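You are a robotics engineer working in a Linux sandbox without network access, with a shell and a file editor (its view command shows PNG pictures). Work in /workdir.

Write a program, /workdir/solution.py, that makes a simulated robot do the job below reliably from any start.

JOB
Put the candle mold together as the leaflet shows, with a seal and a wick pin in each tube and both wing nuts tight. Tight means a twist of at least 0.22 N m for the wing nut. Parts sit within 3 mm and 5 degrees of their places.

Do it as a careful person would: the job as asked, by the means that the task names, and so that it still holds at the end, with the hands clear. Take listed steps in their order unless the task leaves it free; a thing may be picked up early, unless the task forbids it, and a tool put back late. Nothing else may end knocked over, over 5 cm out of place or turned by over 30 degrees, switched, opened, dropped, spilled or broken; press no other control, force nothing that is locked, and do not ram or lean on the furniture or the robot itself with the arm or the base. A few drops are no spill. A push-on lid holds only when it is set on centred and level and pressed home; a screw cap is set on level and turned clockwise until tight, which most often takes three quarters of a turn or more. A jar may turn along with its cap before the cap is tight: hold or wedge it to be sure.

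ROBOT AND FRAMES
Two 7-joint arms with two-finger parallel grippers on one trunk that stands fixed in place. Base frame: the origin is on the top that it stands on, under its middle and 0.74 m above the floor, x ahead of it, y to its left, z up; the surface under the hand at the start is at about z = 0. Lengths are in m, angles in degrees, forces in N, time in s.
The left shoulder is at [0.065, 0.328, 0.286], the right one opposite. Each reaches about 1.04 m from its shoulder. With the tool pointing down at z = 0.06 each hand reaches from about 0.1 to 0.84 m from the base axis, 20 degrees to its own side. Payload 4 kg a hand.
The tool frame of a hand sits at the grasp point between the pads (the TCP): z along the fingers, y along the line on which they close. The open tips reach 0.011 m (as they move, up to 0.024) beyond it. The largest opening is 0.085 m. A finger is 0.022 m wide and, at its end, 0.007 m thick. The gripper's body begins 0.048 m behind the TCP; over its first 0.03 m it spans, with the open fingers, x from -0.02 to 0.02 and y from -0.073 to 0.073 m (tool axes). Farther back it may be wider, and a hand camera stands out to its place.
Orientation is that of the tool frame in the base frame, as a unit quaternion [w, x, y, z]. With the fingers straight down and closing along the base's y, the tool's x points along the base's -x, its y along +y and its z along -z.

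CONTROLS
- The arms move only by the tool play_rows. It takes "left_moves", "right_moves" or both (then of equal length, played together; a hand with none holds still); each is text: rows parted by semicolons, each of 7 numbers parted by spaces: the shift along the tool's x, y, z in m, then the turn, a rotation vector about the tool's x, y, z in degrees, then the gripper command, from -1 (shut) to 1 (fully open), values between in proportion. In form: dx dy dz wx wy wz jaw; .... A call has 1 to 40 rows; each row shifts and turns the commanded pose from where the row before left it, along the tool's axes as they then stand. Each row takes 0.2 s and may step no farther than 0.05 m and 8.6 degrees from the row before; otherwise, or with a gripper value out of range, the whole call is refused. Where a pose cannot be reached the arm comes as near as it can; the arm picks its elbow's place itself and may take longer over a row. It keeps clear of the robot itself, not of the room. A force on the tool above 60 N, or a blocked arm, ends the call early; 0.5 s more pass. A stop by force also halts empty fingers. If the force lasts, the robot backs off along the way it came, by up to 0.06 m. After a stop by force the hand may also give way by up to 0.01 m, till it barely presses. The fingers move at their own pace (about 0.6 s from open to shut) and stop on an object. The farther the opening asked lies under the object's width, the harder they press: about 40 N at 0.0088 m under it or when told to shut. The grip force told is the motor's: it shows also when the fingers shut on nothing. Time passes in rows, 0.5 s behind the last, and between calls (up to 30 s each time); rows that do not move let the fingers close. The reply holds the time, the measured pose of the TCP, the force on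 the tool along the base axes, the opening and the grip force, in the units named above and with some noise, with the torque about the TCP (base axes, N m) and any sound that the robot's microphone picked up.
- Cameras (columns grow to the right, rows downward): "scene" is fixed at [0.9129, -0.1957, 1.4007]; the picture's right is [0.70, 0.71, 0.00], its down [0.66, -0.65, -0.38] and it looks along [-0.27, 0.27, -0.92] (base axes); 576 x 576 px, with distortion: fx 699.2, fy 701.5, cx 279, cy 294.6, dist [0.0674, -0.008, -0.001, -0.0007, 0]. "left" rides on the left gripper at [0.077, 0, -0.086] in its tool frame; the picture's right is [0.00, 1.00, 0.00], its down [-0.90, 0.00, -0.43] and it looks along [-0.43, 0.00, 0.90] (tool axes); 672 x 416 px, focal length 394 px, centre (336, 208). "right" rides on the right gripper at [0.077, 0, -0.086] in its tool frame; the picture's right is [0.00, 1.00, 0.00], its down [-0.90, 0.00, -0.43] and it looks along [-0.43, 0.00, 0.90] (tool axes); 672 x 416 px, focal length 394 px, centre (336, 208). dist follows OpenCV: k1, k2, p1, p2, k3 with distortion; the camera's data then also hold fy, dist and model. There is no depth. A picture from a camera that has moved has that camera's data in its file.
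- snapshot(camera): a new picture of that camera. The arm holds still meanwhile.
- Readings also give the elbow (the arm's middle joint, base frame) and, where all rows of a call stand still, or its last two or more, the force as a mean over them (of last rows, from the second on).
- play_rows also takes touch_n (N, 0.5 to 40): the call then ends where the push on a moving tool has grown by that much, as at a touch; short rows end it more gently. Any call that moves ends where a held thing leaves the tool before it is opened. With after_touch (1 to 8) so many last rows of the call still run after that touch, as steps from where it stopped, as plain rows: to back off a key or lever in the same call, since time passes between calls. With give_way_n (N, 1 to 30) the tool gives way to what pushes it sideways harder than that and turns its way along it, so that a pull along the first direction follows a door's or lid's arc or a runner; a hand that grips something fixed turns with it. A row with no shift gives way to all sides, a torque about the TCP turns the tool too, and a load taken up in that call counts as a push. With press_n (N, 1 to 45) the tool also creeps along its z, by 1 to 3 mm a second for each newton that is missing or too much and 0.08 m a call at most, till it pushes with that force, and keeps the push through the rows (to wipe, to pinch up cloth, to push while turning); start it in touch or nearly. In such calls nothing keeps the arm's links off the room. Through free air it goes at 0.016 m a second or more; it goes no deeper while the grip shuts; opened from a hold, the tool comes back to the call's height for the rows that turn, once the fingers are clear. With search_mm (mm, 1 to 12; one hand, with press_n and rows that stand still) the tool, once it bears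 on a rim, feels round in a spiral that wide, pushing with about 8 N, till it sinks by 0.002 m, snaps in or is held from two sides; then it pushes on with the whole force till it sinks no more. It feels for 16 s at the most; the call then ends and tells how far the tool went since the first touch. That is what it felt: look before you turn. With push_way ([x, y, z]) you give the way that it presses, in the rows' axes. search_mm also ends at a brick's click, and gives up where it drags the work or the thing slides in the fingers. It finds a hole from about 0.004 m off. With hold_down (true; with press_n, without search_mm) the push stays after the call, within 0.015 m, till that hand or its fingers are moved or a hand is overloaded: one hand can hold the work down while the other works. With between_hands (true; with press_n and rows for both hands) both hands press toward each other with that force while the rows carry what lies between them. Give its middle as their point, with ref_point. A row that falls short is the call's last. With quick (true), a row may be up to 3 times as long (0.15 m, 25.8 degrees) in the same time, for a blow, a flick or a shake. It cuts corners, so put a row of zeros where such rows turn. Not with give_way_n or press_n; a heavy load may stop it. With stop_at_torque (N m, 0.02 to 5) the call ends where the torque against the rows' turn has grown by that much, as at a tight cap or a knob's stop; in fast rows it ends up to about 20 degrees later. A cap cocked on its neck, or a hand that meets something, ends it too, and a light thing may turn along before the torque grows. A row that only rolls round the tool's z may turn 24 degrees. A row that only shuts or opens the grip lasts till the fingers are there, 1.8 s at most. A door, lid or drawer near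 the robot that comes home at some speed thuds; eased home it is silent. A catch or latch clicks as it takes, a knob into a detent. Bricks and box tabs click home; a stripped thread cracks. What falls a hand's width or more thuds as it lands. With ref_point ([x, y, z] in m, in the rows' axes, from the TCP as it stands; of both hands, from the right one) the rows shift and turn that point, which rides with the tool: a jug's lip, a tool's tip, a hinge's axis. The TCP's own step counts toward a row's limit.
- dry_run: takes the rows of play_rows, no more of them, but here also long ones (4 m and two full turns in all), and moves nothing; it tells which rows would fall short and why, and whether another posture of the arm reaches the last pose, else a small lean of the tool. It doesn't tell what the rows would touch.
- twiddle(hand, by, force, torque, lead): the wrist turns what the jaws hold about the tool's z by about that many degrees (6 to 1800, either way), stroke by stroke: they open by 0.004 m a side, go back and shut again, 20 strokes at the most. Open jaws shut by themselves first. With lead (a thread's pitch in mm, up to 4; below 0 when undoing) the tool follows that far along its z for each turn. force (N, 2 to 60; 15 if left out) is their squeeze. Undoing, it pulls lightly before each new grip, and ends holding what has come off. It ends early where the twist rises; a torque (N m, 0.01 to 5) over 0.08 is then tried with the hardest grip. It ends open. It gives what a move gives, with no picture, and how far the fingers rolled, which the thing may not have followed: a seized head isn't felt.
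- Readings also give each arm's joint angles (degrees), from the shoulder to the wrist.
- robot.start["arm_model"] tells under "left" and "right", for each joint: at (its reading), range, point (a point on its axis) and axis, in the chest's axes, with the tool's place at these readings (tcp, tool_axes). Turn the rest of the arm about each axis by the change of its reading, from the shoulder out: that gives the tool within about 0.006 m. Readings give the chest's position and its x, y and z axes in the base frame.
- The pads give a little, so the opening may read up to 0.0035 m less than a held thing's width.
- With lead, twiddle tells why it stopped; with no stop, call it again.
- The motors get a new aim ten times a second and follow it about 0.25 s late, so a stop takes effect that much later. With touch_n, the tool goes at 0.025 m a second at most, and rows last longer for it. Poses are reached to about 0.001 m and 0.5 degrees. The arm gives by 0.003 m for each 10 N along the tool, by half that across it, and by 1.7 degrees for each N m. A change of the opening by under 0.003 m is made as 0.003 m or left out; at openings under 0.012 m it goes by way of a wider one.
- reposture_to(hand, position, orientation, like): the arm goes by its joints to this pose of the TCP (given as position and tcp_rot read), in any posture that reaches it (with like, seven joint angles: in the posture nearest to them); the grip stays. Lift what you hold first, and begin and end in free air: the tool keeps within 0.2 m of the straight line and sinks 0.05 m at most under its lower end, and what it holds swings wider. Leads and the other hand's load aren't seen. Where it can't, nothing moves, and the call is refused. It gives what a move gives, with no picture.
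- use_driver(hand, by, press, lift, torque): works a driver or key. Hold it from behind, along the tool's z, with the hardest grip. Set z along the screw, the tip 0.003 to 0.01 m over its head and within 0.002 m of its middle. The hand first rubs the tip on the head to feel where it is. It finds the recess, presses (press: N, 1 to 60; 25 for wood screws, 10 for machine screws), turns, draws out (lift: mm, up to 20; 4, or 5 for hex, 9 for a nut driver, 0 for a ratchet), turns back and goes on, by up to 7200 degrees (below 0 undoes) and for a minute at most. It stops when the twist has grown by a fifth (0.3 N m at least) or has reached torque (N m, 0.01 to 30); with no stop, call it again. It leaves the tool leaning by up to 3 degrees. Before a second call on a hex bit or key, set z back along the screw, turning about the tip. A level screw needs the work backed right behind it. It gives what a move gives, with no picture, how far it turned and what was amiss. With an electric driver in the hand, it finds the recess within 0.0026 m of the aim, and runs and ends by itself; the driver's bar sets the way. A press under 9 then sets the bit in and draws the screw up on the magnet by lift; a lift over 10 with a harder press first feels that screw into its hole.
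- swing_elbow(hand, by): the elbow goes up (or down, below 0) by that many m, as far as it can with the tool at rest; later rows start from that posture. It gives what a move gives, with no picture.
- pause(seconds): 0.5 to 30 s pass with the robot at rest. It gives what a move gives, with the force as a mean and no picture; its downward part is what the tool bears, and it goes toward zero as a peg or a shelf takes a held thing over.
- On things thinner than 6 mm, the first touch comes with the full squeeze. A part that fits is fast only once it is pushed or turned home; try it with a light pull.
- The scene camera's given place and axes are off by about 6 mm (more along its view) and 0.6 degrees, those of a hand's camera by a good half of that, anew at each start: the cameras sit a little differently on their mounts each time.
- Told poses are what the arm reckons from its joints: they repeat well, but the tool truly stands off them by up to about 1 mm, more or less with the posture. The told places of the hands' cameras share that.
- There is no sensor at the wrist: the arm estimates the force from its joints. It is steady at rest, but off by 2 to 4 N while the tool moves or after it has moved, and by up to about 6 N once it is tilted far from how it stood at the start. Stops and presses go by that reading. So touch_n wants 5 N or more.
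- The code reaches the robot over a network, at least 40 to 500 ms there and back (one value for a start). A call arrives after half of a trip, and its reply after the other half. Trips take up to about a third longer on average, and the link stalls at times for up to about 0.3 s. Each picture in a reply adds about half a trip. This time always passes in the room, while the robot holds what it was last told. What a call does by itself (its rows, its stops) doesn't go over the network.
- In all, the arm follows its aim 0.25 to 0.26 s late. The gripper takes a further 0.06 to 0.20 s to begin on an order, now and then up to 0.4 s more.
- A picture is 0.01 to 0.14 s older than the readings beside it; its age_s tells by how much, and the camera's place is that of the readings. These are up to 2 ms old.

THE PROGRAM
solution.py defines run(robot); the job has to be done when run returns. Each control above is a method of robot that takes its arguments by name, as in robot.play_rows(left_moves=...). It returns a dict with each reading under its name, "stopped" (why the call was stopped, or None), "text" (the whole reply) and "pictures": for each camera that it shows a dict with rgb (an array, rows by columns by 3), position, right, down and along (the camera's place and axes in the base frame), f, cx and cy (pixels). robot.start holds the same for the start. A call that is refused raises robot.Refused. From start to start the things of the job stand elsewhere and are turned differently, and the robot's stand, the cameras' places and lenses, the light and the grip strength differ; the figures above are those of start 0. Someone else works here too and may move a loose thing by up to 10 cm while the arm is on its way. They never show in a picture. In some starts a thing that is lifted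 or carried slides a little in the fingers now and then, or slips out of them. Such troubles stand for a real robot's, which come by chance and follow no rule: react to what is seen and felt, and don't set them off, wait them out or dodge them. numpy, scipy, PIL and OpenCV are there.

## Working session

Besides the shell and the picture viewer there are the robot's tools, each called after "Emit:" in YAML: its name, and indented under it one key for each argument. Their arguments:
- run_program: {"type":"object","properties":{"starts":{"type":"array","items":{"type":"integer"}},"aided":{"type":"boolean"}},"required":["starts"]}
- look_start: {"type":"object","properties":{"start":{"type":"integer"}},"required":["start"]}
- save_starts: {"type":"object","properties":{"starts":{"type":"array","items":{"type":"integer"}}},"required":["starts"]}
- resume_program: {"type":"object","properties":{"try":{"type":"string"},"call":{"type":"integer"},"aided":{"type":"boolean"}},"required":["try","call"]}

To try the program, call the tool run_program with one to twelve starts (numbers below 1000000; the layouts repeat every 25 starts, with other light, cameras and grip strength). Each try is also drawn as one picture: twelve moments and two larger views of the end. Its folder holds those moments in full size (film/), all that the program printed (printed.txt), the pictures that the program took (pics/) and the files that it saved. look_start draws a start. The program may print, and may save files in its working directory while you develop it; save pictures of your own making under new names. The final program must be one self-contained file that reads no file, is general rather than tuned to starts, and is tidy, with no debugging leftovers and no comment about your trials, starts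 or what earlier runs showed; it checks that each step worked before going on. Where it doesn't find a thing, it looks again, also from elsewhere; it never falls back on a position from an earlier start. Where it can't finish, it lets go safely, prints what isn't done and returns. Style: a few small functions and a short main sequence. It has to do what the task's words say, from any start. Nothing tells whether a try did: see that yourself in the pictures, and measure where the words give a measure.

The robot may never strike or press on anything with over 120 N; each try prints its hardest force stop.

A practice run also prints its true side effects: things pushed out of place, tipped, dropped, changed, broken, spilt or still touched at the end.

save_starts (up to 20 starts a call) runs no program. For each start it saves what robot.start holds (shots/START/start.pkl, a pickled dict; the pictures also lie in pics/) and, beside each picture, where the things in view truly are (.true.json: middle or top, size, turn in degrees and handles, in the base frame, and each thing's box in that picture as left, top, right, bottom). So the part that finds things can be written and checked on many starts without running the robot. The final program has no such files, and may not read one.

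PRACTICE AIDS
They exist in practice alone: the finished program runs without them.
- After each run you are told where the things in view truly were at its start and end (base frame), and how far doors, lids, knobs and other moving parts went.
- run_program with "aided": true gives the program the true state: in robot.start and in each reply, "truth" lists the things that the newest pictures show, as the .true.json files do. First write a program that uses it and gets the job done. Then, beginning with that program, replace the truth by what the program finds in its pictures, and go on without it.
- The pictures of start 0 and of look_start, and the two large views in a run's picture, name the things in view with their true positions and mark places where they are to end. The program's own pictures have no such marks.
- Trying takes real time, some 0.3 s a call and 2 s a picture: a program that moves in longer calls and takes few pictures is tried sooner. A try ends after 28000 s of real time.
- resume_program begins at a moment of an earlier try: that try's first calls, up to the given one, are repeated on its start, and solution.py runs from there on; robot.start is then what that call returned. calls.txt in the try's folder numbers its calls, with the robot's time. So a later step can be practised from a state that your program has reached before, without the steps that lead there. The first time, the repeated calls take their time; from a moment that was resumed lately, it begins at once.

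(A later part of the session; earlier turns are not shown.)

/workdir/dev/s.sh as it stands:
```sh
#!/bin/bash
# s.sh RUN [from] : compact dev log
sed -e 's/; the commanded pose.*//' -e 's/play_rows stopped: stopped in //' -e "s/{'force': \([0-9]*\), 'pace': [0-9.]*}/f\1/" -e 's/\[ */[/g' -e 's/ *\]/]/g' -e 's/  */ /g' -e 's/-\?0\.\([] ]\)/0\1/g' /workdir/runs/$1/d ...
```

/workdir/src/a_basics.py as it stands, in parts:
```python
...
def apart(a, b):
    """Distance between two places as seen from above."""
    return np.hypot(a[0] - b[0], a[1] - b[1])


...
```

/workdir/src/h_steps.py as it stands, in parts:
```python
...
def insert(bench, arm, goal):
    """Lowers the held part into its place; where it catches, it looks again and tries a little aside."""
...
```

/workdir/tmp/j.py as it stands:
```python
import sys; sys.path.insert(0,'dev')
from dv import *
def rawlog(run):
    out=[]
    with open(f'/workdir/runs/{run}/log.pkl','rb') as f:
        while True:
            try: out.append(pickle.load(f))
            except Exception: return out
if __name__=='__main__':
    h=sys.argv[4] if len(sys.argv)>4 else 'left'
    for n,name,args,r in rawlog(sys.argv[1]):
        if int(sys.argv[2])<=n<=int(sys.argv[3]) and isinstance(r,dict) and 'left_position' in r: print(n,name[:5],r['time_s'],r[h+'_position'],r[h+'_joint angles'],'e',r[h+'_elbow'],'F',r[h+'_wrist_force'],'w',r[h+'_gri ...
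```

Emit:
run_program:
  starts: [2,4,5,7,13,23]
  aided: true

```text
start 2: the program ran to its end; ended at 1653 s after 1021 calls; force stops 0; side effects: mold tube1 is still touched; picture: runs/024_start2/film.png
truly, at the start (base frame, m): mold tube middle [0.134, -0.066, 0.059], turned -69.0 degrees; rubber seal middle [0.344, -0.177, 0.018], turned 78.0 degrees; wick pin middle [0.343, -0.087, 0.077], turned 34.0 degrees; mold tube middle [0.203, -0.322, 0.05], turned -42.0 degrees; rubber seal middle [0.294, -0.248, 0.018], turned 81.0 degrees; wick pin middle [0.277, -0.134, 0.077], turned 34.0 degrees; mold tube middle [0.659, 0.215, 0.059], turned 70.0 degrees; rubber seal middle [0.752, 0.33, 0.018], turned -118.0 degrees; wick pin middle [0.697, 0.156, 0.077], turned 34.0 degrees; mold tube middle [0.66, 0.312, 0.059], turned -114.0 degrees; rubber seal middle [0.74, 0.012, 0.009], turned 26.0 degrees; wick pin middle [0.761, 0.201, 0.077], turned 34.0 degrees; pouring pan middle [0.577, -0.016, 0.025], turned -144.0 degrees; fiber washer middle [0.242, -0.199, 0.021], turned 34.0 degrees; fiber washer middle [0.836, 0.208, 0.021], turned 34.0 degrees; wing nut middle [0.121, -0.189, 0.007], turned -130.0 degrees
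truly, at the end (base frame, m): mold tube middle [0.458, 0.178, 0.028], turned 156.0 degrees; wick pin middle [0.418, 0.026, 0.091], turned 50.0 degrees; mold tube middle [0.558, 0.128, 0.115], turned 79.0 degrees; mold tube middle [0.417, 0.029, 0.076], turned 75.0 degrees; wick pin middle [0.466, 0.184, 0.02], turned -97.0 degrees; mold tube middle [0.464, 0.064, 0.077], turned 152.0 degrees; rubber seal middle [0.559, 0.131, 0.041], turned 149.0 degrees; wick pin middle [0.591, 0.189, 0.028], turned -71.0 degrees; pouring pan middle [0.577, -0.016, 0.025], turned -144.0 degrees; fiber washer middle [0.242, -0.199, 0.021], turned 34.0 degrees; fiber washer middle [0.836, 0.208, 0.021], turned 34.0 degrees; wing nut middle [0.121, -0.189, 0.007], turned -130.0 degrees; wing nut middle [0.836, 0.273, 0.016], turned 6.0 degrees; candle mold base middle [0.488, 0.079, 0.076], turned 34.0 degrees; candle mold board middle [0.505, 0.054, 0.02], turned 34.0 degrees; candle mold leaflet middle [0.313, 0.24, 0.133], turned 33.0 degrees
Trying again: the wick pin is not in its place.
Trying again: the wick pin is not in its place.
Trying again: something is in the left hand's way.
Trying again: something is in the left hand's way.
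Trying again: something is in the left hand's way.
Trying again: something is in the left hand's way.
Trying again: the tube does not go into its place.
CRASH                                                                              ~~~~^^^^^^^^^^^^^^^^^^^^
  File "solution.py", line 1497, in persist
    back_off(bench)
    ~~~~~~~~^^^^^^^
  File "solution.py", line 1632, in limited
    if _G['troubles']>LIMIT: raise RuntimeError('too many troubles')
                             ^^^^^^^^^^^^^^^^^^^^^^^^^^^^^^^^^^^^^^^
RuntimeError: too many troubles

start 4: the program ran to its end; ended at 1927 s after 967 calls; force stops 0; side effects: none; picture: runs/024_start4/film.png
truly, at the start (base frame, m): mold tube middle [0.271, -0.343, 0.019], turned 175.0 degrees; rubber seal middle [0.377, -0.152, 0.018], turned 9.0 degrees; wick pin middle [0.346, -0.089, 0.077], turned 36.0 degrees; mold tube middle [0.197, -0.041, 0.059], turned -30.0 degrees; rubber seal middle [0.324, -0.198, 0.018], turned 36.0 degrees; wick pin middle [0.281, -0.138, 0.077], turned 36.0 degrees; mold tube middle [0.64, 0.414, 0.05], turned -35.0 degrees; rubber seal middle [0.848, 0.289, 0.014], turned 173.0 degrees; wick pin middle [0.693, 0.164, 0.077], turned 36.0 degrees; mold tube middle [0.713, 0.346, 0.059], turned 175.0 degrees; rubber seal middle [0.697, -0.043, 0.009], turned -86.0 degrees; wick pin middle [0.756, 0.211, 0.077], turned 36.0 degrees; pouring pan middle [0.554, -0.012, 0.025], turned 36.0 degrees; fiber washer middle [0.248, -0.203, 0.021], turned 36.0 degrees; fiber washer middle [0.831, 0.22, 0.021], turned 36.0 degrees; wing nut middle [0.183, -0.192, 0.009], turned -166.0 degrees
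truly, at the end (base frame, m): mold tube middle [0.557, 0.132, 0.076], turned 109.0 degrees; wick pin middle [0.414, 0.031, 0.091], turned 51.0 degrees; mold tube middle [0.416, 0.03, 0.076], turned -58.0 degrees; wick pin middle [0.464, 0.064, 0.091], turned 66.0 degrees; mold tube middle [0.463, 0.063, 0.076], turned -50.0 degrees; rubber seal middle [0.557, 0.131, 0.032], turned -152.0 degrees; wick pin middle [0.508, 0.097, 0.091], turned 21.0 degrees; mold tube middle [0.511, 0.098, 0.076], turned -139.0 degrees; rubber seal middle [0.51, 0.097, 0.032], turned -40.0 degrees; wick pin middle [0.556, 0.131, 0.091], turned 21.0 degrees; pouring pan middle [0.486, 0.082, 0.134], turned 36.0 degrees; fiber washer middle [0.374, 0.001, 0.132], turned 145.0 degrees; fiber washer middle [0.598, 0.162, 0.132], turned 58.0 degrees; wing nut middle [0.598, 0.162, 0.145], turned -83.0 degrees; wing nut middle [0.375, 0.0, 0.145], turned -113.0 degrees
Trying again: the wick pin is not to be seen in its seal.
The mold is together and both wing nuts are tight.

start 5: the program ran to its end; ended at 2036 s after 1040 calls; force stops 0; side effects: none; picture: runs/024_start5/film.png
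truly, at the start (base frame, m): mold tube middle [0.114, -0.173, 0.019], turned -44.0 degrees; rubber seal middle [0.262, -0.085, 0.018], turned -17.0 degrees; wick pin middle [0.363, -0.069, 0.077], turned 46.0 degrees; mold tube middle [0.33, -0.172, 0.059], turned 58.0 degrees; wick pin middle [0.307, -0.129, 0.077], turned 46.0 degrees; mold tube middle [0.826, 0.378, 0.05], turned 169.0 degrees; rubber seal middle [0.606, -0.059, 0.009], turned 101.0 degrees; wick pin middle [0.661, 0.241, 0.077], turned 46.0 degrees; mold tube middle [0.651, 0.419, 0.059], turned 70.0 degrees; rubber seal middle [0.864, 0.317, 0.014], turned -164.0 degrees; wick pin middle [0.715, 0.297, 0.077], turned 46.0 degrees; pouring pan middle [0.554, 0.043, 0.025], turned 46.0 degrees; fiber washer middle [0.286, -0.199, 0.021], turned 46.0 degrees; fiber washer middle [0.787, 0.319, 0.021], turned 46.0 degrees; wing nut middle [0.193, -0.058, 0.015], turned -74.0 degrees; wing nut middle [0.798, 0.148, 0.007], turned 147.0 degrees
truly, at the end (base frame, m): mold tube middle [0.533, 0.185, 0.076], turned 111.0 degrees; wick pin middle [0.494, 0.143, 0.091], turned 76.0 degrees; mold tube middle [0.412, 0.06, 0.076], turned 13.0 degrees; wick pin middle [0.413, 0.06, 0.091], turned 60.0 degrees; mold tube middle [0.493, 0.143, 0.076], turned -174.0 degrees; wick pin middle [0.453, 0.1, 0.091], turned 16.0 degrees; mold tube middle [0.452, 0.101, 0.076], turned -34.0 degrees; wick pin middle [0.533, 0.184, 0.091], turned 31.0 degrees; pouring pan middle [0.473, 0.122, 0.134], turned 46.0 degrees; fiber washer middle [0.377, 0.023, 0.132], turned -27.0 degrees; fiber washer middle [0.568, 0.221, 0.132], turned 84.0 degrees; wing nut middle [0.376, 0.023, 0.145], turned -110.0 degrees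; wing nut middle [0.568, 0.222, 0.145], turned -80.0 degrees
Trying again: the tube is not in the fingers as it was.
Trying again: the wing nut is not down on its washer.
Trying again: the wick pin is not to be seen in its seal.
The mold is together and both wing nuts are tight.

start 7: the program ran to its end; ended at 948 s after 530 calls; force stops 0; side effects: none; picture: runs/024_start7/film.png
truly, at the start (base frame, m): mold tube middle [0.237, -0.027, 0.059], turned 34.0 degrees; rubber seal middle [0.225, -0.268, 0.018], turned -135.0 degrees; wick pin middle [0.286, -0.096, 0.077], turned 34.0 degrees; mold tube middle [0.059, -0.227, 0.05], turned -7.0 degrees; rubber seal middle [0.339, -0.194, 0.018], turned 111.0 degrees; mold tube middle [0.66, 0.353, 0.059], turned 38.0 degrees; rubber seal middle [0.761, 0.114, 0.018], turned 13.0 degrees; wick pin middle [0.642, 0.145, 0.077], turned 34.0 degrees; mold tube middle [0.775, 0.351, 0.05], turned -39.0 degrees; rubber seal middle [0.702, -0.026, 0.009], turned 20.0 degrees; wick pin middle [0.706, 0.189, 0.077], turned 34.0 degrees; pouring pan middle [0.496, -0.027, 0.025], turned 34.0 degrees; fiber washer middle [0.184, -0.207, 0.021], turned 34.0 degrees; fiber washer middle [0.781, 0.196, 0.021], turned 34.0 degrees; wing nut middle [0.836, 0.082, 0.007], turned 168.0 degrees; candle mold base middle [0.432, 0.069, 0.076], turned 34.0 degrees
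truly, at the end (base frame, m): mold tube middle [0.408, 0.052, 0.076], turned 80.0 degrees; wick pin middle [0.412, 0.051, 0.091], turned 49.0 degrees; mold tube middle [0.059, -0.227, 0.05], turned -7.0 degrees; wick pin middle [0.358, 0.023, 0.091], turned 64.0 degrees; mold tube middle [0.36, 0.02, 0.076], turned 28.0 degrees; rubber seal middle [0.505, 0.117, 0.034], turned 44.0 degrees; wick pin middle [0.453, 0.084, 0.091], turned 19.0 degrees; mold tube middle [0.457, 0.085, 0.076], turned -26.0 degrees; wick pin middle [0.506, 0.118, 0.091], turned 19.0 degrees; pouring pan middle [0.496, -0.027, 0.025], turned 34.0 degrees; fiber washer middle [0.184, -0.207, 0.021], turned 34.0 degrees; fiber washer middle [0.781, 0.195, 0.021], turned 34.0 degrees; wing nut middle [0.052, -0.127, 0.007], turned 41.0 degrees; wing nut middle [0.836, 0.082, 0.007], turned 168.0 degrees
Trying again: no camera gets near enough.
Trying again: no camera gets near enough.
Trying again: no camera gets near enough.
Trying again: no camera gets near enough.
Trying again: no camera gets near enough.
Not finished: no camera gets near enough. Still to be fitted: 0 x seal, 0 x wick pin, 1 x tube, 1 x pan, 2 x washer, 2 x wing nut.

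start 13: the program ran to its end; ended at 2029 s after 1113 calls; force stops 0; side effects: none; picture: runs/024_start13/film.png
truly, at the start (base frame, m): mold tube middle [0.264, 0.032, 0.059], turned -112.0 degrees; rubber seal middle [0.247, -0.163, 0.018], turned -14.0 degrees; wick pin middle [0.383, -0.038, 0.077], turned 52.0 degrees; mold tube middle [0.311, -0.032, 0.059], turned -107.0 degrees; rubber seal middle [0.179, -0.109, 0.018], turned -74.0 degrees; wick pin middle [0.335, -0.104, 0.077], turned 52.0 degrees; mold tube middle [0.597, 0.495, 0.059], turned 151.0 degrees; rubber seal middle [0.686, 0.05, 0.009], turned 68.0 degrees; wick pin middle [0.647, 0.301, 0.077], turned 52.0 degrees; mold tube middle [0.792, 0.224, 0.05], turned -77.0 degrees; rubber seal middle [0.842, 0.375, 0.018], turned -109.0 degrees; wick pin middle [0.694, 0.363, 0.077], turned 52.0 degrees; pouring pan middle [0.562, 0.093, 0.025], turned 52.0 degrees; fiber washer middle [0.321, -0.176, 0.021], turned 52.0 degrees; fiber washer middle [0.763, 0.392, 0.021], turned 52.0 degrees; wing nut middle [0.387, -0.186, 0.016], turned -57.0 degrees
truly, at the end (base frame, m): mold tube middle [0.453, 0.142, 0.076], turned -49.0 degrees; wick pin middle [0.49, 0.186, 0.091], turned 82.0 degrees; mold tube middle [0.417, 0.097, 0.076], turned -45.0 degrees; wick pin middle [0.525, 0.234, 0.091], turned 97.0 degrees; mold tube middle [0.488, 0.188, 0.076], turned 138.0 degrees; wick pin middle [0.451, 0.14, 0.091], turned 38.0 degrees; mold tube middle [0.524, 0.234, 0.076], turned -45.0 degrees; rubber seal middle [0.525, 0.233, 0.032], turned -71.0 degrees; wick pin middle [0.418, 0.098, 0.091], turned 5.0 degrees; pouring pan middle [0.471, 0.166, 0.134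], turned 52.0 degrees; fiber washer middle [0.385, 0.057, 0.132], turned -6.0 degrees; fiber washer middle [0.556, 0.274, 0.132], turned 101.0 degrees; wing nut middle [0.386, 0.056, 0.145], turned -108.0 degrees; wing nut middle [0.556, 0.273, 0.145], turned -76.0 degrees; candle mold leaflet middle [0.307, 0.347, 0.133], turned 48.0 degrees
Trying again: the seal does not go into its place.
Trying again: 45 is not a number from 0.5 to 40.
Trying again: 45 is not a number from 0.5 to 40.
Trying again: the fingers lost the wing nut.
The mold is together and both wing nuts are tight.

start 23: the program ran to its end; ended at 1207 s after 667 calls; force stops 0; side effects: none; picture: runs/024_start23/film.png
truly, at the start (base frame, m): mold tube middle [0.346, -0.198, 0.059], turned -26.0 degrees; rubber seal middle [0.234, -0.036, 0.018], turned -88.0 degrees; wick pin middle [0.361, -0.071, 0.077], turned 38.0 degrees; mold tube middle [0.15, -0.068, 0.059], turned 140.0 degrees; rubber seal middle [0.143, -0.188, 0.009], turned -133.0 degrees; wick pin middle [0.299, -0.124, 0.077], turned 38.0 degrees; mold tube middle [0.669, 0.38, 0.059], turned 127.0 degrees; rubber seal middle [0.806, 0.04, 0.009], turned -116.0 degrees; wick pin middle [0.698, 0.196, 0.077], turned 38.0 degrees; mold tube middle [0.63, 0.337, 0.059], turned -51.0 degrees; rubber seal middle [0.778, 0.398, 0.016], turned 3.0 degrees; wick pin middle [0.759, 0.245, 0.077], turned 38.0 degrees; pouring pan middle [0.594, -0.023, 0.022], turned -149.0 degrees; fiber washer middle [0.833, 0.257, 0.021], turned 38.0 degrees; wing nut middle [0.249, -0.247, 0.008], turned -134.0 degrees; wing nut middle [0.917, 0.226, 0.007], turned -80.0 degrees
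truly, at the end (base frame, m): mold tube middle [0.472, 0.086, 0.076], turned -76.0 degrees; rubber seal middle [0.473, 0.086, 0.032], turned -60.0 degrees; wick pin middle [0.43, 0.047, 0.091], turned 54.0 degrees; mold tube middle [0.427, 0.05, 0.076], turned -147.0 degrees; rubber seal middle [0.427, 0.05, 0.032], turned -61.0 degrees; wick pin middle [0.473, 0.082, 0.091], turned 68.0 degrees; mold tube middle [0.623, 0.419, 0.02], turned 35.0 degrees; rubber seal middle [0.487, 0.122, 0.043], turned -93.0 degrees; wick pin middle [0.429, 0.119, 0.03], turned 117.0 degrees; mold tube middle [0.514, 0.121, 0.075], turned -32.0 degrees; rubber seal middle [0.564, 0.158, 0.033], turned 21.0 degrees; wick pin middle [0.565, 0.156, 0.091], turned 23.0 degrees; pouring pan middle [0.594, -0.023, 0.021], turned -149.0 degrees; fiber washer middle [0.268, -0.19, 0.021], turned 38.0 degrees; fiber washer middle [0.833, 0.257, 0.021], turned 38.0 degrees; wing nut middle [0.249, -0.247, 0.008], turned -134.0 degrees
Trying again: something is in the left hand's way.
Trying again: the tube is not in its place.
Trying again: the tube is not in its place.
Trying again: the tube is not in its place.
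Trying again: the tube is not in its place.
Not finished: the tube is not in its place. Still to be fitted: 0 x seal, 0 x wick pin, 2 x tube, 1 x pan, 2 x washer, 2 x wing nut.
```

```bash
cd /workdir; dev/s.sh 024_start2 | grep -E "=====|TROUBLE" | grep -v "install TROUBLE" | cut -c1-70 | tr '\n' ';' | sed 's/=====//g; s/ new//g'; echo; dev/s.sh 024_start2 | awk '/===== 5 /,/===== 14 /' | grep -v -E "inspect|choose" | cut -c1-130 | head -70
```

```text
#59 111s  1 seal;#82 164s  2 seal;#103 202s  3 seal;#125 243s  4 seal;#148 283s  5 seal;#155 300s  6 seal;#162 316s  7 seal;#169 332s  8 seal;#176 347s  9 wick pin;#198 383s  10 wick pin;#220 418s  11 wick pin;#242 452s  12 wick pin;#426 715s  13 tube;#448 752s  14 tube;#469 792s  15 tube;#491 834s  16 tube;#498 846s grasp TROUBLE something is in the left hand's way;#543 914s grasp TROUBLE something is in the left hand's way;#588 981s grasp TROUBLE something is in the left hand's way;#641 1088s insert TROUBLE something is in the left hand's way;#788 1316s insert TROUBLE the tube does not go into its place;#793 1336s set_down TROUBLE something is in the left hand's way;#1021 1653s insert TROUBLE the tube does not go into its place;#1021 1653s  end;
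#148 283s ===== 5 new seal
#152 298s feel f25 above 18.1 xy [0.6 -0.8] F [0.7 1.1 5.] touch
#155 300s fit_in_place seal n1 0.86 d [0.4 -0.9 -0.6] err [0.4 0.3 -0.3] tilt 0.2/0
#155 300s ===== 6 new seal
#159 314s feel f25 above 19.3 xy [-0.1 0.6] F [0.8 1.3 2.6] touch
#162 316s fit_in_place seal n1 0.83 d [1.5 -0.7 1.7] err [0.7 -0.1 1.] tilt 0.9/3
#162 316s ===== 7 new seal
#166 329s feel f25 above 20.2 xy [0.4 -0.5] F [0.4 -0.4 1.7] touch
#169 332s fit_in_place seal n1 0.80 d [1.2 -1.3 2.2] err [1.1 -1.3 1.5] tilt 0.4/2
#169 332s ===== 8 new seal
#173 345s feel f25 above 20.9 xy [-0.1 -0.5] F [-0.1 1.2 4.1] touch
#176 347s fit_in_place seal n1 0.69 d [0.9 -0.6 1.5] err [-0.4 -0.8 -0.2] tilt 0.5/3
#176 347s ===== 9 new wick pin
#186 363s grasp width 12.7 tool err d [-0.4 -0.2 0.6] r [-0.2 0.5 0]
#189 367s check_load [0.94, 0.93] w 12.7 grip d [-0.6 0.6 0] r [0 0 0] err [-0.4 -0.2 0.9] tilt 0.2/0
#191 373s check_load [0.9, 0.9] w 12.7 grip d [-0.1 0.1 0.1] r [0 0 0] err [-0.4 -0.3 0.6] tilt 0.3/0
#191 373s offset_of_mold [0.7 -0.8 0] 0.73
#195 380s feel f6 above 2.2 xy [-0.3 0] F [-0.1 0.1 3.9] 
#198 383s fit_in_place wick pin n1 0.75 d [0 0 0] err [-0.3 -0.4 0.6] tilt 0.8/1
#198 383s ===== 10 new wick pin
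#208 397s grasp width 12.7 tool err d [0.3 -0.5 -0.5] r [-0.1 -0.2 -0.2]
#211 402s check_load [0.98, 0.97] w 12.7 grip d [-0.3 0.2 -0.3] r [0 0 0] err [0.1 -0.1 0.1] tilt 0.3/0
#213 408s check_load [0.91, 0.93] w 12.7 grip d [0 0 -0.1] r [0 0 0] err [-0.6 -1. 0.9] tilt 0.3/0
#213 408s offset_of_mold [0.8 -1.7 0] 0.82
#217 415s feel f6 above 2.1 xy [0.3 -0.1] F [0.8 1.8 4.6] 
#220 418s fit_in_place wick pin n1 0.68 d [0 0 0] err [-0.6 -0.1 0.4] tilt 3.8/3
#220 418s ===== 11 new wick pin
#230 432s grasp width 12.7 tool err d [0 0.5 -0.7] r [0 -0.2 -0.3]
#233 436s check_load [0.97, 0.96] w 12.7 grip d [-1. -0.2 0.6] r [0 0 0] err [-1. -0.9 -0.6] tilt 0.2/0
#235 442s check_load [0.79, 0.79] w 12.7 grip d [-0.4 0 0.5] r [0 0 0] err [-0.6 -0.4 -1.4] tilt 0.2/0
#235 442s offset_of_mold [0.1 -1. 0] 0.66
#239 450s feel f6 above 0.5 xy [-0.1 -0.3] F [0.6 -0.2 2.3] touch
#242 452s fit_in_place wick pin n1 0.68 d [0 0 0] err [-0.6 -0.1 0.6] tilt 1.0/1
#242 452s ===== 12 new wick pin
#252 464s grasp width 12.7 tool err d [-0.5 0.5 -0.3] r [-0.2 0 0.3]
#255 469s check_load [0.68, 0.81] w 12.7 grip d [-7.2 -0.1 -0.5] r [0 3. 0] err [-3.4 0.4 -1.1] tilt 2.7/0
#257 474s check_load [0.52, 0.54] w 12.7 grip d [0 0 -0.1] r [0 0 0] err [-2.9 1. -1.3] tilt 0.2/3
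#257 474s offset_of_mold [0.9 -0.5 0] 0.50
#261 480s feel f6 above 20.0 xy [0.2 -0.1] F [1.4 1.2 0.4] touch
#264 482s check_load [0.45, 0.47] w 12.7 grip d [-0.1 0 0.1] r [0 0 0] err [-2.5 0.9 -1.] tilt 0.4/2
#264 482s offset_of_mold [0.9 -0.4 0] 0.53
#268 487s feel f6 above 19.6 xy [0.8 -0.3] F [1.4 2.3 -2.5] touch
#271 489s check_load [0.42, 0.41] w 12.7 grip d [-0.1 0.1 0.2] r [0 0 0] err [-2. 0.8 -1.8] tilt 0.4/2
#271 489s offset_of_mold [1. -0.5 0] 0.54
#275 495s feel f6 above 18.9 xy [0.2 -0.1] F [1.6 0.4 1.8] touch
#278 497s check_load [0.45, 0.43] w 12.7 grip d [-0.2 -0.1 0.3] r [0 0 0] err [-2.2 0.6 -2.] tilt 0.4/2
#278 497s offset_of_mold [0.8 -0.4 0] 0.55
#281 501s feel f6 above 18.9 xy [1.2 -0.7] F [2.1 1.5 0.7] touch
#284 504s check_load [0.38, 0.37] w 12.7 grip d [-0.3 0 0.5] r [0 0 0] err [-1.3 0.4 -2.1] tilt 0.3/1
#284 504s offset_of_mold [0.9 -0.3 0] 0.55
#288 509s feel f6 above 18.0 xy [0.3 -0.2] F [0.9 0.8 -0.4] touch
#291 511s check_load [0.58, 0.55] w 12.7 grip d [0.1 0.1 -1.] r [0 0 0] err [-0.7 -0.7 -1.8] tilt 0.1/0
#291 511s offset_of_mold [0.7 -0.5 0] 0.54
#295 519s feel f6 above 4.5 xy [-0.2 -0.1] F [1.5 1.2 0.6] touch
#298 521s fit_in_place wick pin n1 0.11 d [0 0 0] err [4.5 -6.5 0.5] tilt 3.0/7
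#302 525s fit_in_place wick pin n2 0.09 d [0 0 0] err [7.9 -0.5 0.5] tilt 3.0/7
#302 525s install TROUBLE the wick pin is not in its place
#308 531s back_off 
#312 536s fit_in_place wick pin n2 0.10 d [0 0 0] err [3.9 -0.6 0.5] tilt 2.7/7
#340 572s recognise 14 views: seal 0 wick pin 1 tube 4 pan 1 washer 2 wing nut 2
#350 599s grasp width 12.7 tool err d [-0.1 -1. 0.4] r [-0.3 0 0]
#353 602s check_load [0.98, 0.96] w 12.7 grip d [-1.3 1.1 0.9] r [0 0 0] err [-0.1 -1.1 1.1] tilt 0.3/0
#355 608s check_load [0.98, 0.98] w 12.7 grip d [-0.2 0.1 0.2] r [0 0 0] err [-0.6 -0.5 0.9] tilt 0.2/1
#355 608s offset_of_mold [0.1 -0.3 0] 0.66
#358 615s feel f6 above 4.9 xy [0.7 -0.4] F [-0.5 0.1 0.2] touch
#361 617s fit_in_place wick pin n1 0.14 d [0 0 0] err [3.4 -1.9 0.5] tilt 2.9/7
#365 622s fit_in_place wick pin n2 0.11 d [0 0 0] err [8.7 0.3 0.5] tilt 2.7/7
#365 622s install TROUBLE the wick pin is not in its place
#371 627s back_off 
#375 632s fit_in_place wick pin n2 0.11 d [0 0 0] err [4.9 0.6 0.5] tilt 2.9/7
```

```bash
cd /workdir && cat > tmp/ph.py <<'E'
import sys; sys.path.insert(0,'dev'); sys.path.insert(0,'tmp')
from dv import *
from j import rawlog
def things(r):
    tr=r.get('truth') if isinstance(r,dict) else None
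    return tr['things'] if isinstance(tr,dict) else tr or []
def near(r,name,p,d=.03):
    return [(tuple(np.round((np.array(t['centre'])-[p[0],p[1],0])*1000).astype(int).tolist()),t['tilt']) for t in things(r) if t['name']==name and apart(t['centre'],p)<d]
if __name__=='__main__':
  for run in sys.argv[1:]:
    L=rawlog(run)
    for i,(n,name,a,r) in enumerate(L):
        if a.get('touch_n',0)>=25 and isinstance(r,dict):
            h='left' if 'left_moves' in a else 'right'; p=r[h+'_position']
            print(run[4:],n,'z %.1f'%(p[2]*1000),r[h+'_wrist_force'],near(L[i-1][3],'rubber seal',p),near(r,'rubber seal',p),near(L[i+1][3],'rubber seal',p),[l for l in r['text'].split('\n') if 'sound' in l or 'hardest' in l], (r['stopped'] or '')[30:90])
E
python tmp/ph.py 024_start{2,4,5,7,13,23} | sed 's/hardest press of base, trunk or arm so far//'
```

```text
start2 152 z 63.6 [0.7, 1.1, 5.0] [((-1, 1, 34), 2)] [((-1, 0, 31), 0)] [((-1, 0, 32), 0)] []  the force on the tool changed by as much as was asked; the 
start2 159 z 64.8 [0.8, 1.3, 2.6] [((1, -1, 34), 1)] [((1, -1, 32), 3)] [((1, -1, 33), 3)] []  the force on the tool changed by as much as was asked; the 
start2 166 z 65.7 [0.4, -0.4, 1.7] [((0, -1, 34), 1)] [((0, 1, 33), 2)] [((0, 1, 33), 2)] []  the force on the tool changed by as much as was asked; the 
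start2 173 z 66.4 [-0.1, 1.2, 4.1] [((1, 1, 35), 0)] [((1, 1, 34), 2)] [((1, 1, 34), 3)] []  the force on the tool changed by as much as was asked; the 
start4 187 z 63.4 [-1.8, 0.6, 5.6] [((0, 0, 32), 0)] [((0, 0, 31), 0)] [((0, 0, 32), 0)] []  the force on the tool changed by as much as was asked; the 
start4 194 z 63.3 [-0.6, 0.1, 5.5] [((0, 0, 35), 0)] [((1, 0, 31), 0)] [((1, 0, 32), 0)] []  the force on the tool changed by as much as was asked; the 
start4 201 z 63.2 [0.6, 0.9, 4.1] [((-1, -2, 34), 0)] [((0, -2, 31), 0)] [((0, -2, 32), 0)] []  the force on the tool changed by as much as was asked; the 
start4 208 z 63.5 [-0.1, 1.7, 3.9] [((1, 0, 33), 0)] [((2, -1, 31), 0)] [((2, -1, 32), 0)] []  the force on the tool changed by as much as was asked; the 
start5 162 z 65.2 [-0.2, 0.3, 5.3] [((0, -2, 34), 1)] [((0, -1, 33), 4)] [((0, -1, 33), 4)] []  the force on the tool changed by as much as was asked; the 
start5 169 z 63.5 [-2.9, -0.8, 4.9] [((0, 1, 33), 5)] [((1, 1, 31), 0)] [((1, 1, 32), 0)] []  the force on the tool changed by as much as was asked; the 
start5 176 z 63.6 [-1.1, 0.2, 5.4] [((0, -1, 32), 0)] [((0, -1, 31), 0)] [((0, -1, 32), 0)] []  the force on the tool changed by as much as was asked; the 
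start5 183 z 63.4 [-3.0, 0.3, 4.6] [((-1, -1, 34), 3)] [((0, -1, 31), 0)] [((0, -1, 32), 0)] []  the force on the tool changed by as much as was asked; the 
start7 152 z 63.7 [-0.2, 0.4, 4.1] [((0, -1, 33), 0)] [((0, -1, 31), 0)] [((0, -1, 32), 0)] []  the force on the tool changed by as much as was asked; the 
start7 159 z 63.6 [1.0, -0.7, 3.6] [((-1, -1, 33), 4)] [((0, -1, 31), 0)] [((0, -1, 32), 0)] []  the force on the tool changed by as much as was asked; the 
start7 166 z 63.6 [0.5, -0.4, 5.0] [((-1, -1, 35), 0)] [((-1, -1, 31), 0)] [((-1, -1, 32), 0)] []  the force on the tool changed by as much as was asked; the 
start7 173 z 66.0 [0.6, -0.1, 2.7] [((0, -1, 34), 2)] [((0, -1, 34), 2)] [((0, -1, 34), 2)] []  the force on the tool changed by as much as was asked; the 
start13 285 z 63.7 [-1.1, 0.2, 3.4] [((1, -1, 35), 0)] [((1, -1, 31), 0)] [((1, -1, 32), 0)] []  the force on the tool changed by as much as was asked; the 
start13 292 z 63.4 [-1.6, 1.1, 4.5] [((2, 0, 32), 0)] [((2, 0, 31), 0)] [((2, 0, 32), 0)] []  the force on the tool changed by as much as was asked; the 
start13 299 z 63.3 [-1.0, 0.6, 5.1] [((1, -1, 35), 0)] [((1, -1, 31), 0)] [((1, -1, 32), 0)] []  the force on the tool changed by as much as was asked; the 
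start13 306 z 66.8 [-0.9, 0.4, 3.2] [((4, -1, 36), 5)] [((3, -1, 34), 2)] [((3, -1, 34), 3)] []  the force on the tool changed by as much as was asked; the 
start13 318 z 66.6 [-2.4, -0.6, 4.5] [((2, -1, 34), 3)] [((2, -1, 34), 2)] [((1, -1, 34), 2)] []  the force on the tool changed by as much as was asked; the 
start13 330 z 65.6 [-0.9, 0.0, 2.9] [((1, 0, 34), 2)] [((2, 0, 33), 2)] [((2, -1, 33), 2)] []  the force on the tool changed by as much as was asked; the 
start23 156 z 65.8 [-1.1, -0.1, 4.4] [((2, 1, 35), 1)] [((1, 1, 34), 3)] [((1, 1, 34), 3)] []  the force on the tool changed by as much as was asked; the 
start23 163 z 64.5 [0.0, -0.7, 2.1] [((0, 0, 33), 5)] [((0, 0, 32), 2)] [((0, 0, 32), 2)] []  the force on the tool changed by as much as was asked; the 
start23 170 z 65.0 [-3.0, -0.6, 6.9] [((2, 0, 35), 0)] [((2, 0, 33), 4)] [((1, 0, 33), 3)] []  the force on the tool changed by as much as was asked; the 
start23 177 z 65.3 [-0.1, -1.3, 2.2] [((0, 0, 34), 1)] [((0, 0, 33), 0)] [((0, 0, 33), 0)] []  the force on the tool changed by as much as was asked; the 
```

```bash
cd /workdir && dev/s.sh 024_start2 | awk -F'[# ]' '$2>=375 && $2<=660' | grep -v -E "offset_of|back_off|install" | cut -c1-150 | sed 's/wick //' | awk 'NR<=7 || NR>28' | head -36; echo; dev/s.sh 024_start23 | awk '/===== 15 /,0' | grep -v -E "back_off|offset_of" | cut -c1-150 | head -32
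```

```text
#375 632s fit_in_place pin n2 0.11 d [0 0 0] err [4.9 0.6 0.5] tilt 2.9/7
#404 671s recognise 14 views: seal 0 pin 1 tube 4 pan 1 washer 2 wing nut 2
#408 688s inspect n2 [0.59, 0.55] 0.03 moved d [0 0 0] r [-0.5 -0.2 0] err [0.2 0.5 1.6] tilt 6.9/7
#411 692s inspect n1 [0.79] 0.06 moved d [0 0 0] r [-0.7 0.8 0] err [0.6 -0.7 1.6] tilt 6.3/7
#414 696s grasp width 12.7 tool err d [0.6 0.5 0.2] r [0.1 -0.3 0]
#417 700s check_load [0.94, 0.95] w 12.7 grip d [-1.4 -0.5 0.7] r [0 0 0] err [0.5 -0.8 1.3] tilt 0.5/0
#419 706s check_load [0.97, 0.96] w 12.7 grip d [-0.2 0 0.3] r [0 0 0] err [-0.1 -0.4 0.6] tilt 0.1/0
#469 792s choose s0/d12.5 tube direct l e6.7 (3.8/16 2.9/16) a0 lean 0>0 roll 7>17 at [0.134 -0.067 0.06]
#473 800s inspect n2 [0.83, 0.84] 0.82 moved d [0 0 0] r [0 0 -2.7] err [0.5 -1.4 0.6] tilt 0.0/0
#476 807s inspect n1 [0.83] 0.79 moved d [0 0.1 0] r [0 0 -0.6] err [0.5 -1.3 0.6] tilt 0.0/0
#479 812s grasp width 39.6 tool err d [-0.3 -0.5 0.3] r [0.2 -0.1 0.4]
#482 818s check_load [0.68, 0.68] w 39.6 grip d [-1. -0.1 1.] r [-0.5 -0.2 -0.1] err [0.1 0 -0.6] tilt 0.3/0
#484 823s check_load [0.76, 0.69] w 39.6 grip d [0.2 0 -1.2] r [0 0.3 0] err [-0.2 0.1 0.2] tilt 0.1/0
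#488 831s feel f6 above 1.9 xy [0.1 0.5] F [-0.7 -0.2 4.5] 
#491 834s fit_in_place tube n1 0.78 d [1.4 -0.5 -0.8] err [0.7 -0.3 0] tilt 0.7/0
#491 834s ===== 16 new tube
#491 834s choose s0/d12.5 tube direct l e5.9 (3.6/16 2.7/16) a7 lean 7>7 roll -11>26 at [0.203 -0.322 0.05]
#495 840s inspect n2 [0.85, 0.85] 0.85 moved d [-0.1 0.1 0] r [0 0 2.6] err [-0.2 -0.4 0] tilt 0.0/0
#496 844s travel SHORT d [7. 11.8 207.9] r [0 2.2 -18.8] [77.1, 44.8, 3.6, 34.0, -4.0, 91.7, -8.0]
#497 845s feel {} above 205.1 xy [6.9 11.9] F [0.8 1.9 0.3] 
#498 846s feel {} above 205.1 xy [7. 11.9] F [0.9 1.9 0.4] 
#498 846s grasp TROUBLE something is in the left hand's way
#508 858s fit_in_place tube n2 0.23 d [1. 1.6 1.] err [48.1 33.6 1.7] tilt 1.2/0
#536 895s recognise 14 views: seal 0 pin 0 tube 1 pan 1 washer 2 wing nut 2
#540 909s inspect n2 [0.86, 0.86] 0.86 moved d [0 0.3 0] r [0 0 1.1] err [-0.1 -0.3 0] tilt 0.0/0
#541 912s travel SHORT d [6.9 11.8 205.7] r [0.2 1.9 -20.3] [73.1, 45.5, -10.7, 33.6, 7.0, 91.8, -12.7]
#542 913s feel {} above 205.6 xy [6.9 11.9] F [1.6 0.9 -0.6] 
#543 914s feel {} above 205.6 xy [6.9 11.8] F [1.6 0.8 -0.8] 
#543 914s grasp TROUBLE something is in the left hand's way
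#553 926s fit_in_place tube n2 0.22 d [1.1 1.3 0.4] err [48.3 33.3 1.2] tilt 1.1/0
#581 962s recognise 14 views: seal 0 pin 0 tube 1 pan 1 washer 2 wing nut 2
#585 976s inspect n2 [0.85, 0.85] 0.86 moved d [0 0.2 0] r [0 0 2.5] err [-0.1 -0.2 0] tilt 0.0/0
#586 979s travel SHORT d [7.1 11.8 206.3] r [-0.4 2.1 -19.1] [72.5, 45.7, -12.0, 33.3, 7.5, 92.0, -11.8]
#587 980s feel {} above 202.9 xy [7.3 11.7] F [1.4 0.4 1.3] 
#588 981s feel {} above 203.0 xy [7.2 11.7] F [1.4 0.4 1.4] 
#588 981s grasp TROUBLE something is in the left hand's way

#314 603s ===== 15 new tube
#314 603s choose s0/d12.5 tube direct l e6.6 (3.7/16 2.8/16) a0 lean 0>0 roll 15>33 at [0.669 0.38 0.059]
#318 610s inspect n2 [0.88, 0.88] 0.81 moved d [-0.5 -0.1 0] r [0 0 2.2] err [-0.6 -0.3 -0.1] tilt 0.0/0
#321 616s inspect n1 [0.84] 0.85 moved d [0 -0.1 0] r [0 0 -1.5] err [-0.6 -0.4 -0.1] tilt 0.0/0
#324 621s grasp width 38.8 tool err d [0.7 0.1 0.1] r [0 0.2 0.2]
#327 625s check_load [0.89, 0.89] w 38.8 grip d [-0.2 -0.3 0] r [-0.3 0.1 0] err [-0.5 -0.1 -0.4] tilt 0.2/0
#328 628s feel {} above 94.8 xy [1. -1.5] F [-0.1 0 1.1] touch
#329 629s feel {} above 94.2 xy [0.9 -0.4] F [-0.9 -1.5 -0.1] touch
#329 629s insert TROUBLE something is in the left hand's way
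#329 629s install TROUBLE something is in the left hand's way
#334 645s feel f6 above 2.8 xy [-0.1 0.2] F [-0.3 0.2 1.8] touch
#336 648s set_down 
#345 660s fit_in_place tube n2 0.21 d [1.7 1. -0.2] err [46.5 36.7 -0.1] tilt 0.6/0
#364 685s travel SHORT d [18. 2.9 -1.2] r [0.1 -0.3 -5.2] [70.5, 51.3, -22.1, 29.6, 17.7, 100.8, 42.9]
#374 701s recognise 14 views: seal 0 wick pin 0 tube 2 pan 1 washer 2 wing nut 2
#378 718s inspect n2 [0.79, 0.8] 0.84 moved d [-0.6 -0.1 0] r [0 0 2.] err [-0.9 0.3 -0.1] tilt 0.0/0
#381 724s inspect n1 [0.77] 0.81 moved d [0 0.1 0] r [0 0 -2.3] err [-0.8 0.4 -0.1] tilt 0.0/0
#384 730s grasp width 38.8 tool err d [0.4 0.4 -0.1] r [-0.1 -0.1 0.2]
#387 734s check_load [0.89, 0.89] w 38.8 grip d [-0.5 -0.8 0.1] r [-0.3 0.2 0] err [-0.7 0.3 0.1] tilt 0.4/0
#389 740s check_load [0.88, 0.88] w 38.8 grip d [0 0 0] r [0 0 0] err [-0.6 0 0.1] tilt 0.1/0
#391 746s feel f6 above 3.5 xy [1. 0.2] F [0.3 -0.5 2.3] touch
#394 748s fit_in_place tube n1 0.23 d [2.3 -0.3 1.3] err [5.1 -1.1 2.4] tilt 0.8/8
#398 754s fit_in_place tube n2 0.16 d [1.8 0.7 -0.5] err [4.4 -0.7 0.6] tilt 0.9/8
#398 754s install TROUBLE the tube is not in its place
#408 766s fit_in_place tube n2 0.19 d [0.3 -1.3 -0.8] err [3.1 -1.8 0.2] tilt 0.9/8
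#427 789s travel SHORT d [18.3 3. -0.2] r [-0.3 0 -5.2] [70.2, 51.6, -23.0, 28.9, 18.1, 101.4, 43.0]
#437 806s recognise 14 views: seal 0 wick pin 0 tube 2 pan 1 washer 2 wing nut 2
#437 806s choose s0/d12.5 tube direct l e4.4 (1.6/16 2.8/16) a0 lean 5>0 roll -72>33 at [0.511 0.125 0.074]
#441 825s inspect n2 [0.81, 0.54] 0.21 moved d [5.2 -2.3 0.8] r [-3. -1.5 1.5] err [-0.8 0.4 -0.2] tilt 8.1/8
#441 825s choose s0/d12.5 tube direct l e4.2 (1.3/16 2.8/16) a0 lean 8>0 roll 110>33 at [0.513 0.123 0.075]
#445 835s inspect n1 [0.87] 0.87 moved d [0.2 -0.1 -0.2] r [0.2 0 0.8] err [-0.7 0.1 -0.3] tilt 8.1/8
#448 841s grasp width 39.5 tool err d [-0.2 0.2 -0.4] r [-0.1 0 0]
```

```bash
cd /workdir && python - <<'E'
import sys; sys.path.insert(0,'tmp')
from ph import *
L={n:(name,a,r) for n,name,a,r in rawlog('024_start2')}
print([l for l in L[496][2]['text'].split('\n') if not l.startswith(('left_','right_','chest','time'))], L[496][2]['right_position'],L[496][2]['right_elbow'])
for n in range(636,643): 
    r=L[n][2]
    if 'left_position' in r: print(n,r['left_position'],near(r,'wick pin',(.56,.128)),near(r,'mold tube',(.56,.128)),near(r,'rubber seal',(.56,.128)))
L={n:(name,a,r) for n,name,a,r in rawlog('024_start23')}
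for n in [326,328,329,331,388,390,391,392,393]: 
    r=L[n][2]; c=(.518,.122)
    if 'left_position' in r: print(n,r['left_position'],near(r,'wick pin',c),near(r,'mold tube',c),near(r,'rubber seal',c))
E
dev/s.sh 024_start2 | awk -F'[# ]' '$2>=620 && $2<=645' | cut -c1-150; for s in 4 5 13; do echo == $s; dev/s.sh 024_start$s | grep -B4 "TROUBLE" | grep -v "install TROUBLE" | cut -c1-140; done | head -64
```

```text
['left hand out of reach, approached as far as the arm can: row 11 (row 11: the arm would meet the other arm; short by 0.006 m and 4.0 degrees)', "left joints allow a turn about the tool's z of: [0.0, -80.0]"] [0.404, -0.6195, 0.4189] [0.209, -0.377, 0.6759]
636 [0.2027, -0.3212, 0.0982] [((0, 0, 91), 0)] [] [((0, 0, 33), 4)]
637 [0.2017, -0.321, 0.1373] [((0, 0, 91), 0)] [] [((0, 0, 33), 4)]
638 [0.202, -0.3216, 0.2458] [((0, 0, 91), 0)] [] [((0, 0, 33), 4)]
640 [0.5587, 0.1234, 0.1668] [((6, 15, 90), 15)] [((-3, -6, 119), 5)] [((0, 1, 34), 8)]
641 [0.5606, 0.1325, 0.1584] [] [((-1, 4, 111), 5)] [((6, 9, 41), 104)]
642 [0.5606, 0.1327, 0.1585] [] [((-1, 5, 111), 5)] [((6, 9, 41), 104)]
326 [0.5187, 0.1208, 0.2773] [((-6, -1, 91), 6)] [((1, -1, 230), 0)] [((0, 0, 34), 3)]
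328 [0.519, 0.1206, 0.2546] [((-8, -1, 91), 8)] [((0, -2, 207), 2)] [((0, 0, 34), 4)]
329 [0.5189, 0.1217, 0.254] [((-11, 1, 90), 11)] [((-3, -1, 207), 9)] [((0, 0, 34), 8)]
331 [0.5192, 0.1218, 0.2939] [((-11, 0, 90), 11)] [((-3, -1, 247), 9)] [((0, 0, 34), 8)]
388 [0.5162, 0.1223, 0.1595] [] [((-1, 0, 112), 0)] [((-29, -1, 44), 108)]
390 [0.5178, 0.1222, 0.1454] [] [((0, 0, 98), 0)] [((-29, -1, 44), 108)]
391 [0.5188, 0.1225, 0.1252] [] [((2, 0, 78), 0)] []
392 [0.5188, 0.1226, 0.1251] [] [((-4, 1, 75), 8)] []
393 [0.5188, 0.1228, 0.1659] [] [((-4, 1, 75), 8)] []
#626 1030s recognise 14 views: seal 0 wick pin 0 tube 1 pan 1 washer 2 wing nut 2
#630 1042s inspect n2 [0.86, 0.86] 0.86 moved d [0 0.1 0] r [0 0 0.2] err [-0.2 -0.3 0] tilt 0.0/0
#631 1046s travel SHORT d [7.6 13. 203.8] r [-0.2 2.2 -20.6] [71.6, 45.3, -13.9, 34.9, 8.6, 91.0, -11.1]
#633 1055s inspect n1 [0.67] 0.62 moved d [-0.3 0.3 0] r [0 0 0.1] err [-0.4 0 0] tilt 0.0/0
#636 1060s grasp width 38.9 tool err d [0.2 -0.5 0.6] r [-0.3 0.4 -0.4]
#638 1062s travel SHORT d [-357. -449.5 120.8] r [-12.7 -0.7 92.7] [70.8, 49.2, -17.4, 44.3, 12.0, 80.3, 6.1]
#639 1062s check_load [0.81, 0.62] w 38.9 grip d [-0.4 -0.2 -0.2] r [-0.2 0.1 0] err [-0.2 -0.4 -0.5] tilt 0.1/0
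#640 1087s feel {} above 5.9 xy [-0.5 -4.6] F [-2.8 -6.1 3.5] 
#641 1088s feel {} above -2.5 xy [1.4 4.5] F [1.2 -0.4 0.5] 
#641 1088s insert TROUBLE something is in the left hand's way
#641 1088s install TROUBLE something is in the left hand's way
#644 1095s travel SHORT d [24.4 10 240.1] r [0.1 -0.1 -3.9] [71.4, 50.3, -13.7, 24.1, 8.9, 98.5, 7.3]
== 4
#947 1895s fit_in_place wick pin n1 0.49 d [0 0 0] err [-0.1 0.6 -0.7] tilt 1.8/2
#947 1895s ===== 33 new wick pin
#951 1902s fit_in_place wick pin n2 0.64 d [0 0 0] err [-0.3 0.7 -0.8] tilt 3.2/4
#956 1911s fit_in_place wick pin n1 0.44 d [0 0 0] err [-0.4 0.5 -0.7] tilt 1.0/0
#956 1911s straighten TROUBLE the wick pin is not to be seen in its seal
== 5
#290 554s check_load [0.7, 0.66] w 40.0 grip d [0.4 0 0.2] r [-0.1 -0.1 0] err [-0.5 0.8 -1.5] tilt 0.4/0
#292 559s check_load [0.21, 0.4] w 40.0 grip d [0.4 -0.1 3.5] r [0 -2.1 0] err [-0.8 -2.6 -5.5] tilt 2.1/11
#292 559s offset_of_mold [-0.2 0.3 0] 0.91
#296 566s feel f6 above 13.5 xy [0.1 -1.7] F [-1.7 0.3 0.8] touch
#299 568s check_load TROUBLE the tube is not in the fingers as it was
#299 568s insert TROUBLE the tube is not in the fingers as it was
--
#883 1774s stroke 108 p [376.4 23.8 172.2] tilt 179.7>13 yaw -100.6 w 4.0 F [0.3 0.5 1.5] T [-0.24, 0.15, -0.26]
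 #884 row 3 (left hand): the torque grew by the amount asked
#884 1775s screw_tight None p [376.4 23.8 172.2] tilt 179.7>12 yaw -102.3 w 4.0 F [-0.8 -1.1 1.7] T [-0.17, -0.24, -0.03]
#891 1786s fit_in_place wing nut n2 0.58 d [0.4 -0.1 4.6] err [0.2 0.4 4.4] tilt 0.0/0
#891 1786s tighten TROUBLE the wing nut is not down on its washer
--
#991 1956s fit_in_place wing nut n2 0.52 d [-0.3 0 3.] err [191.3 199. 2.8] tilt 0.0/0
#991 1956s ===== 30 new wick pin
#995 1962s fit_in_place wick pin n2 0.56 d [0 0 0] err [-1. 0.6 0] tilt 3.7/4
#1000 1970s fit_in_place wick pin n1 0.43 d [0 0 0] err [-0.1 0.3 0.1] tilt 1.0/1
#1000 1970s straighten TROUBLE the wick pin is not to be seen in its seal
== 13
#187 321s feel f6 above 8.2 xy [-0.6 -0.8] F [-0.6 -1.6 2.5] touch
#190 324s check_load [0.7, 0.69] w 37.3 grip d [0 0 0] r [0 0 0] err [-1.2 -0.3 -1.5] tilt 0.3/1
#190 324s offset_of_mold [0.4 -0.7 0] 0.81
#194 329s feel f6 above 10.8 xy [0.3 -1.3] F [0.7 -0.3 0.6] touch
#195 330s insert TROUBLE the seal does not go into its place
--
#954 1752s fit_in_place wing nut n2 0.62 d [0.5 -0.2 3.1] err [169.5 217.2 2.8] tilt 0.0/0
#959 1761s grasp width 3.9 tool err d [-0.2 -0.1 -0.2] r [-0.5 -0.1 -0.2]
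 #960 row 15 (left hand): the torque grew by the amount asked
#960 1765s stroke 112 p [555.6 273.4 173.3] tilt 179.7>-8 yaw -69.0 w 5.5 F [0 -0.2 -1.] T [0.06, 0.08, 0.39]
#967 1778s stroke TROUBLE the fingers lost the wing nut
#967 1778s screw_tight TROUBLE the fingers lost the wing nut
#967 1778s tighten TROUBLE the fingers lost the wing nut
```

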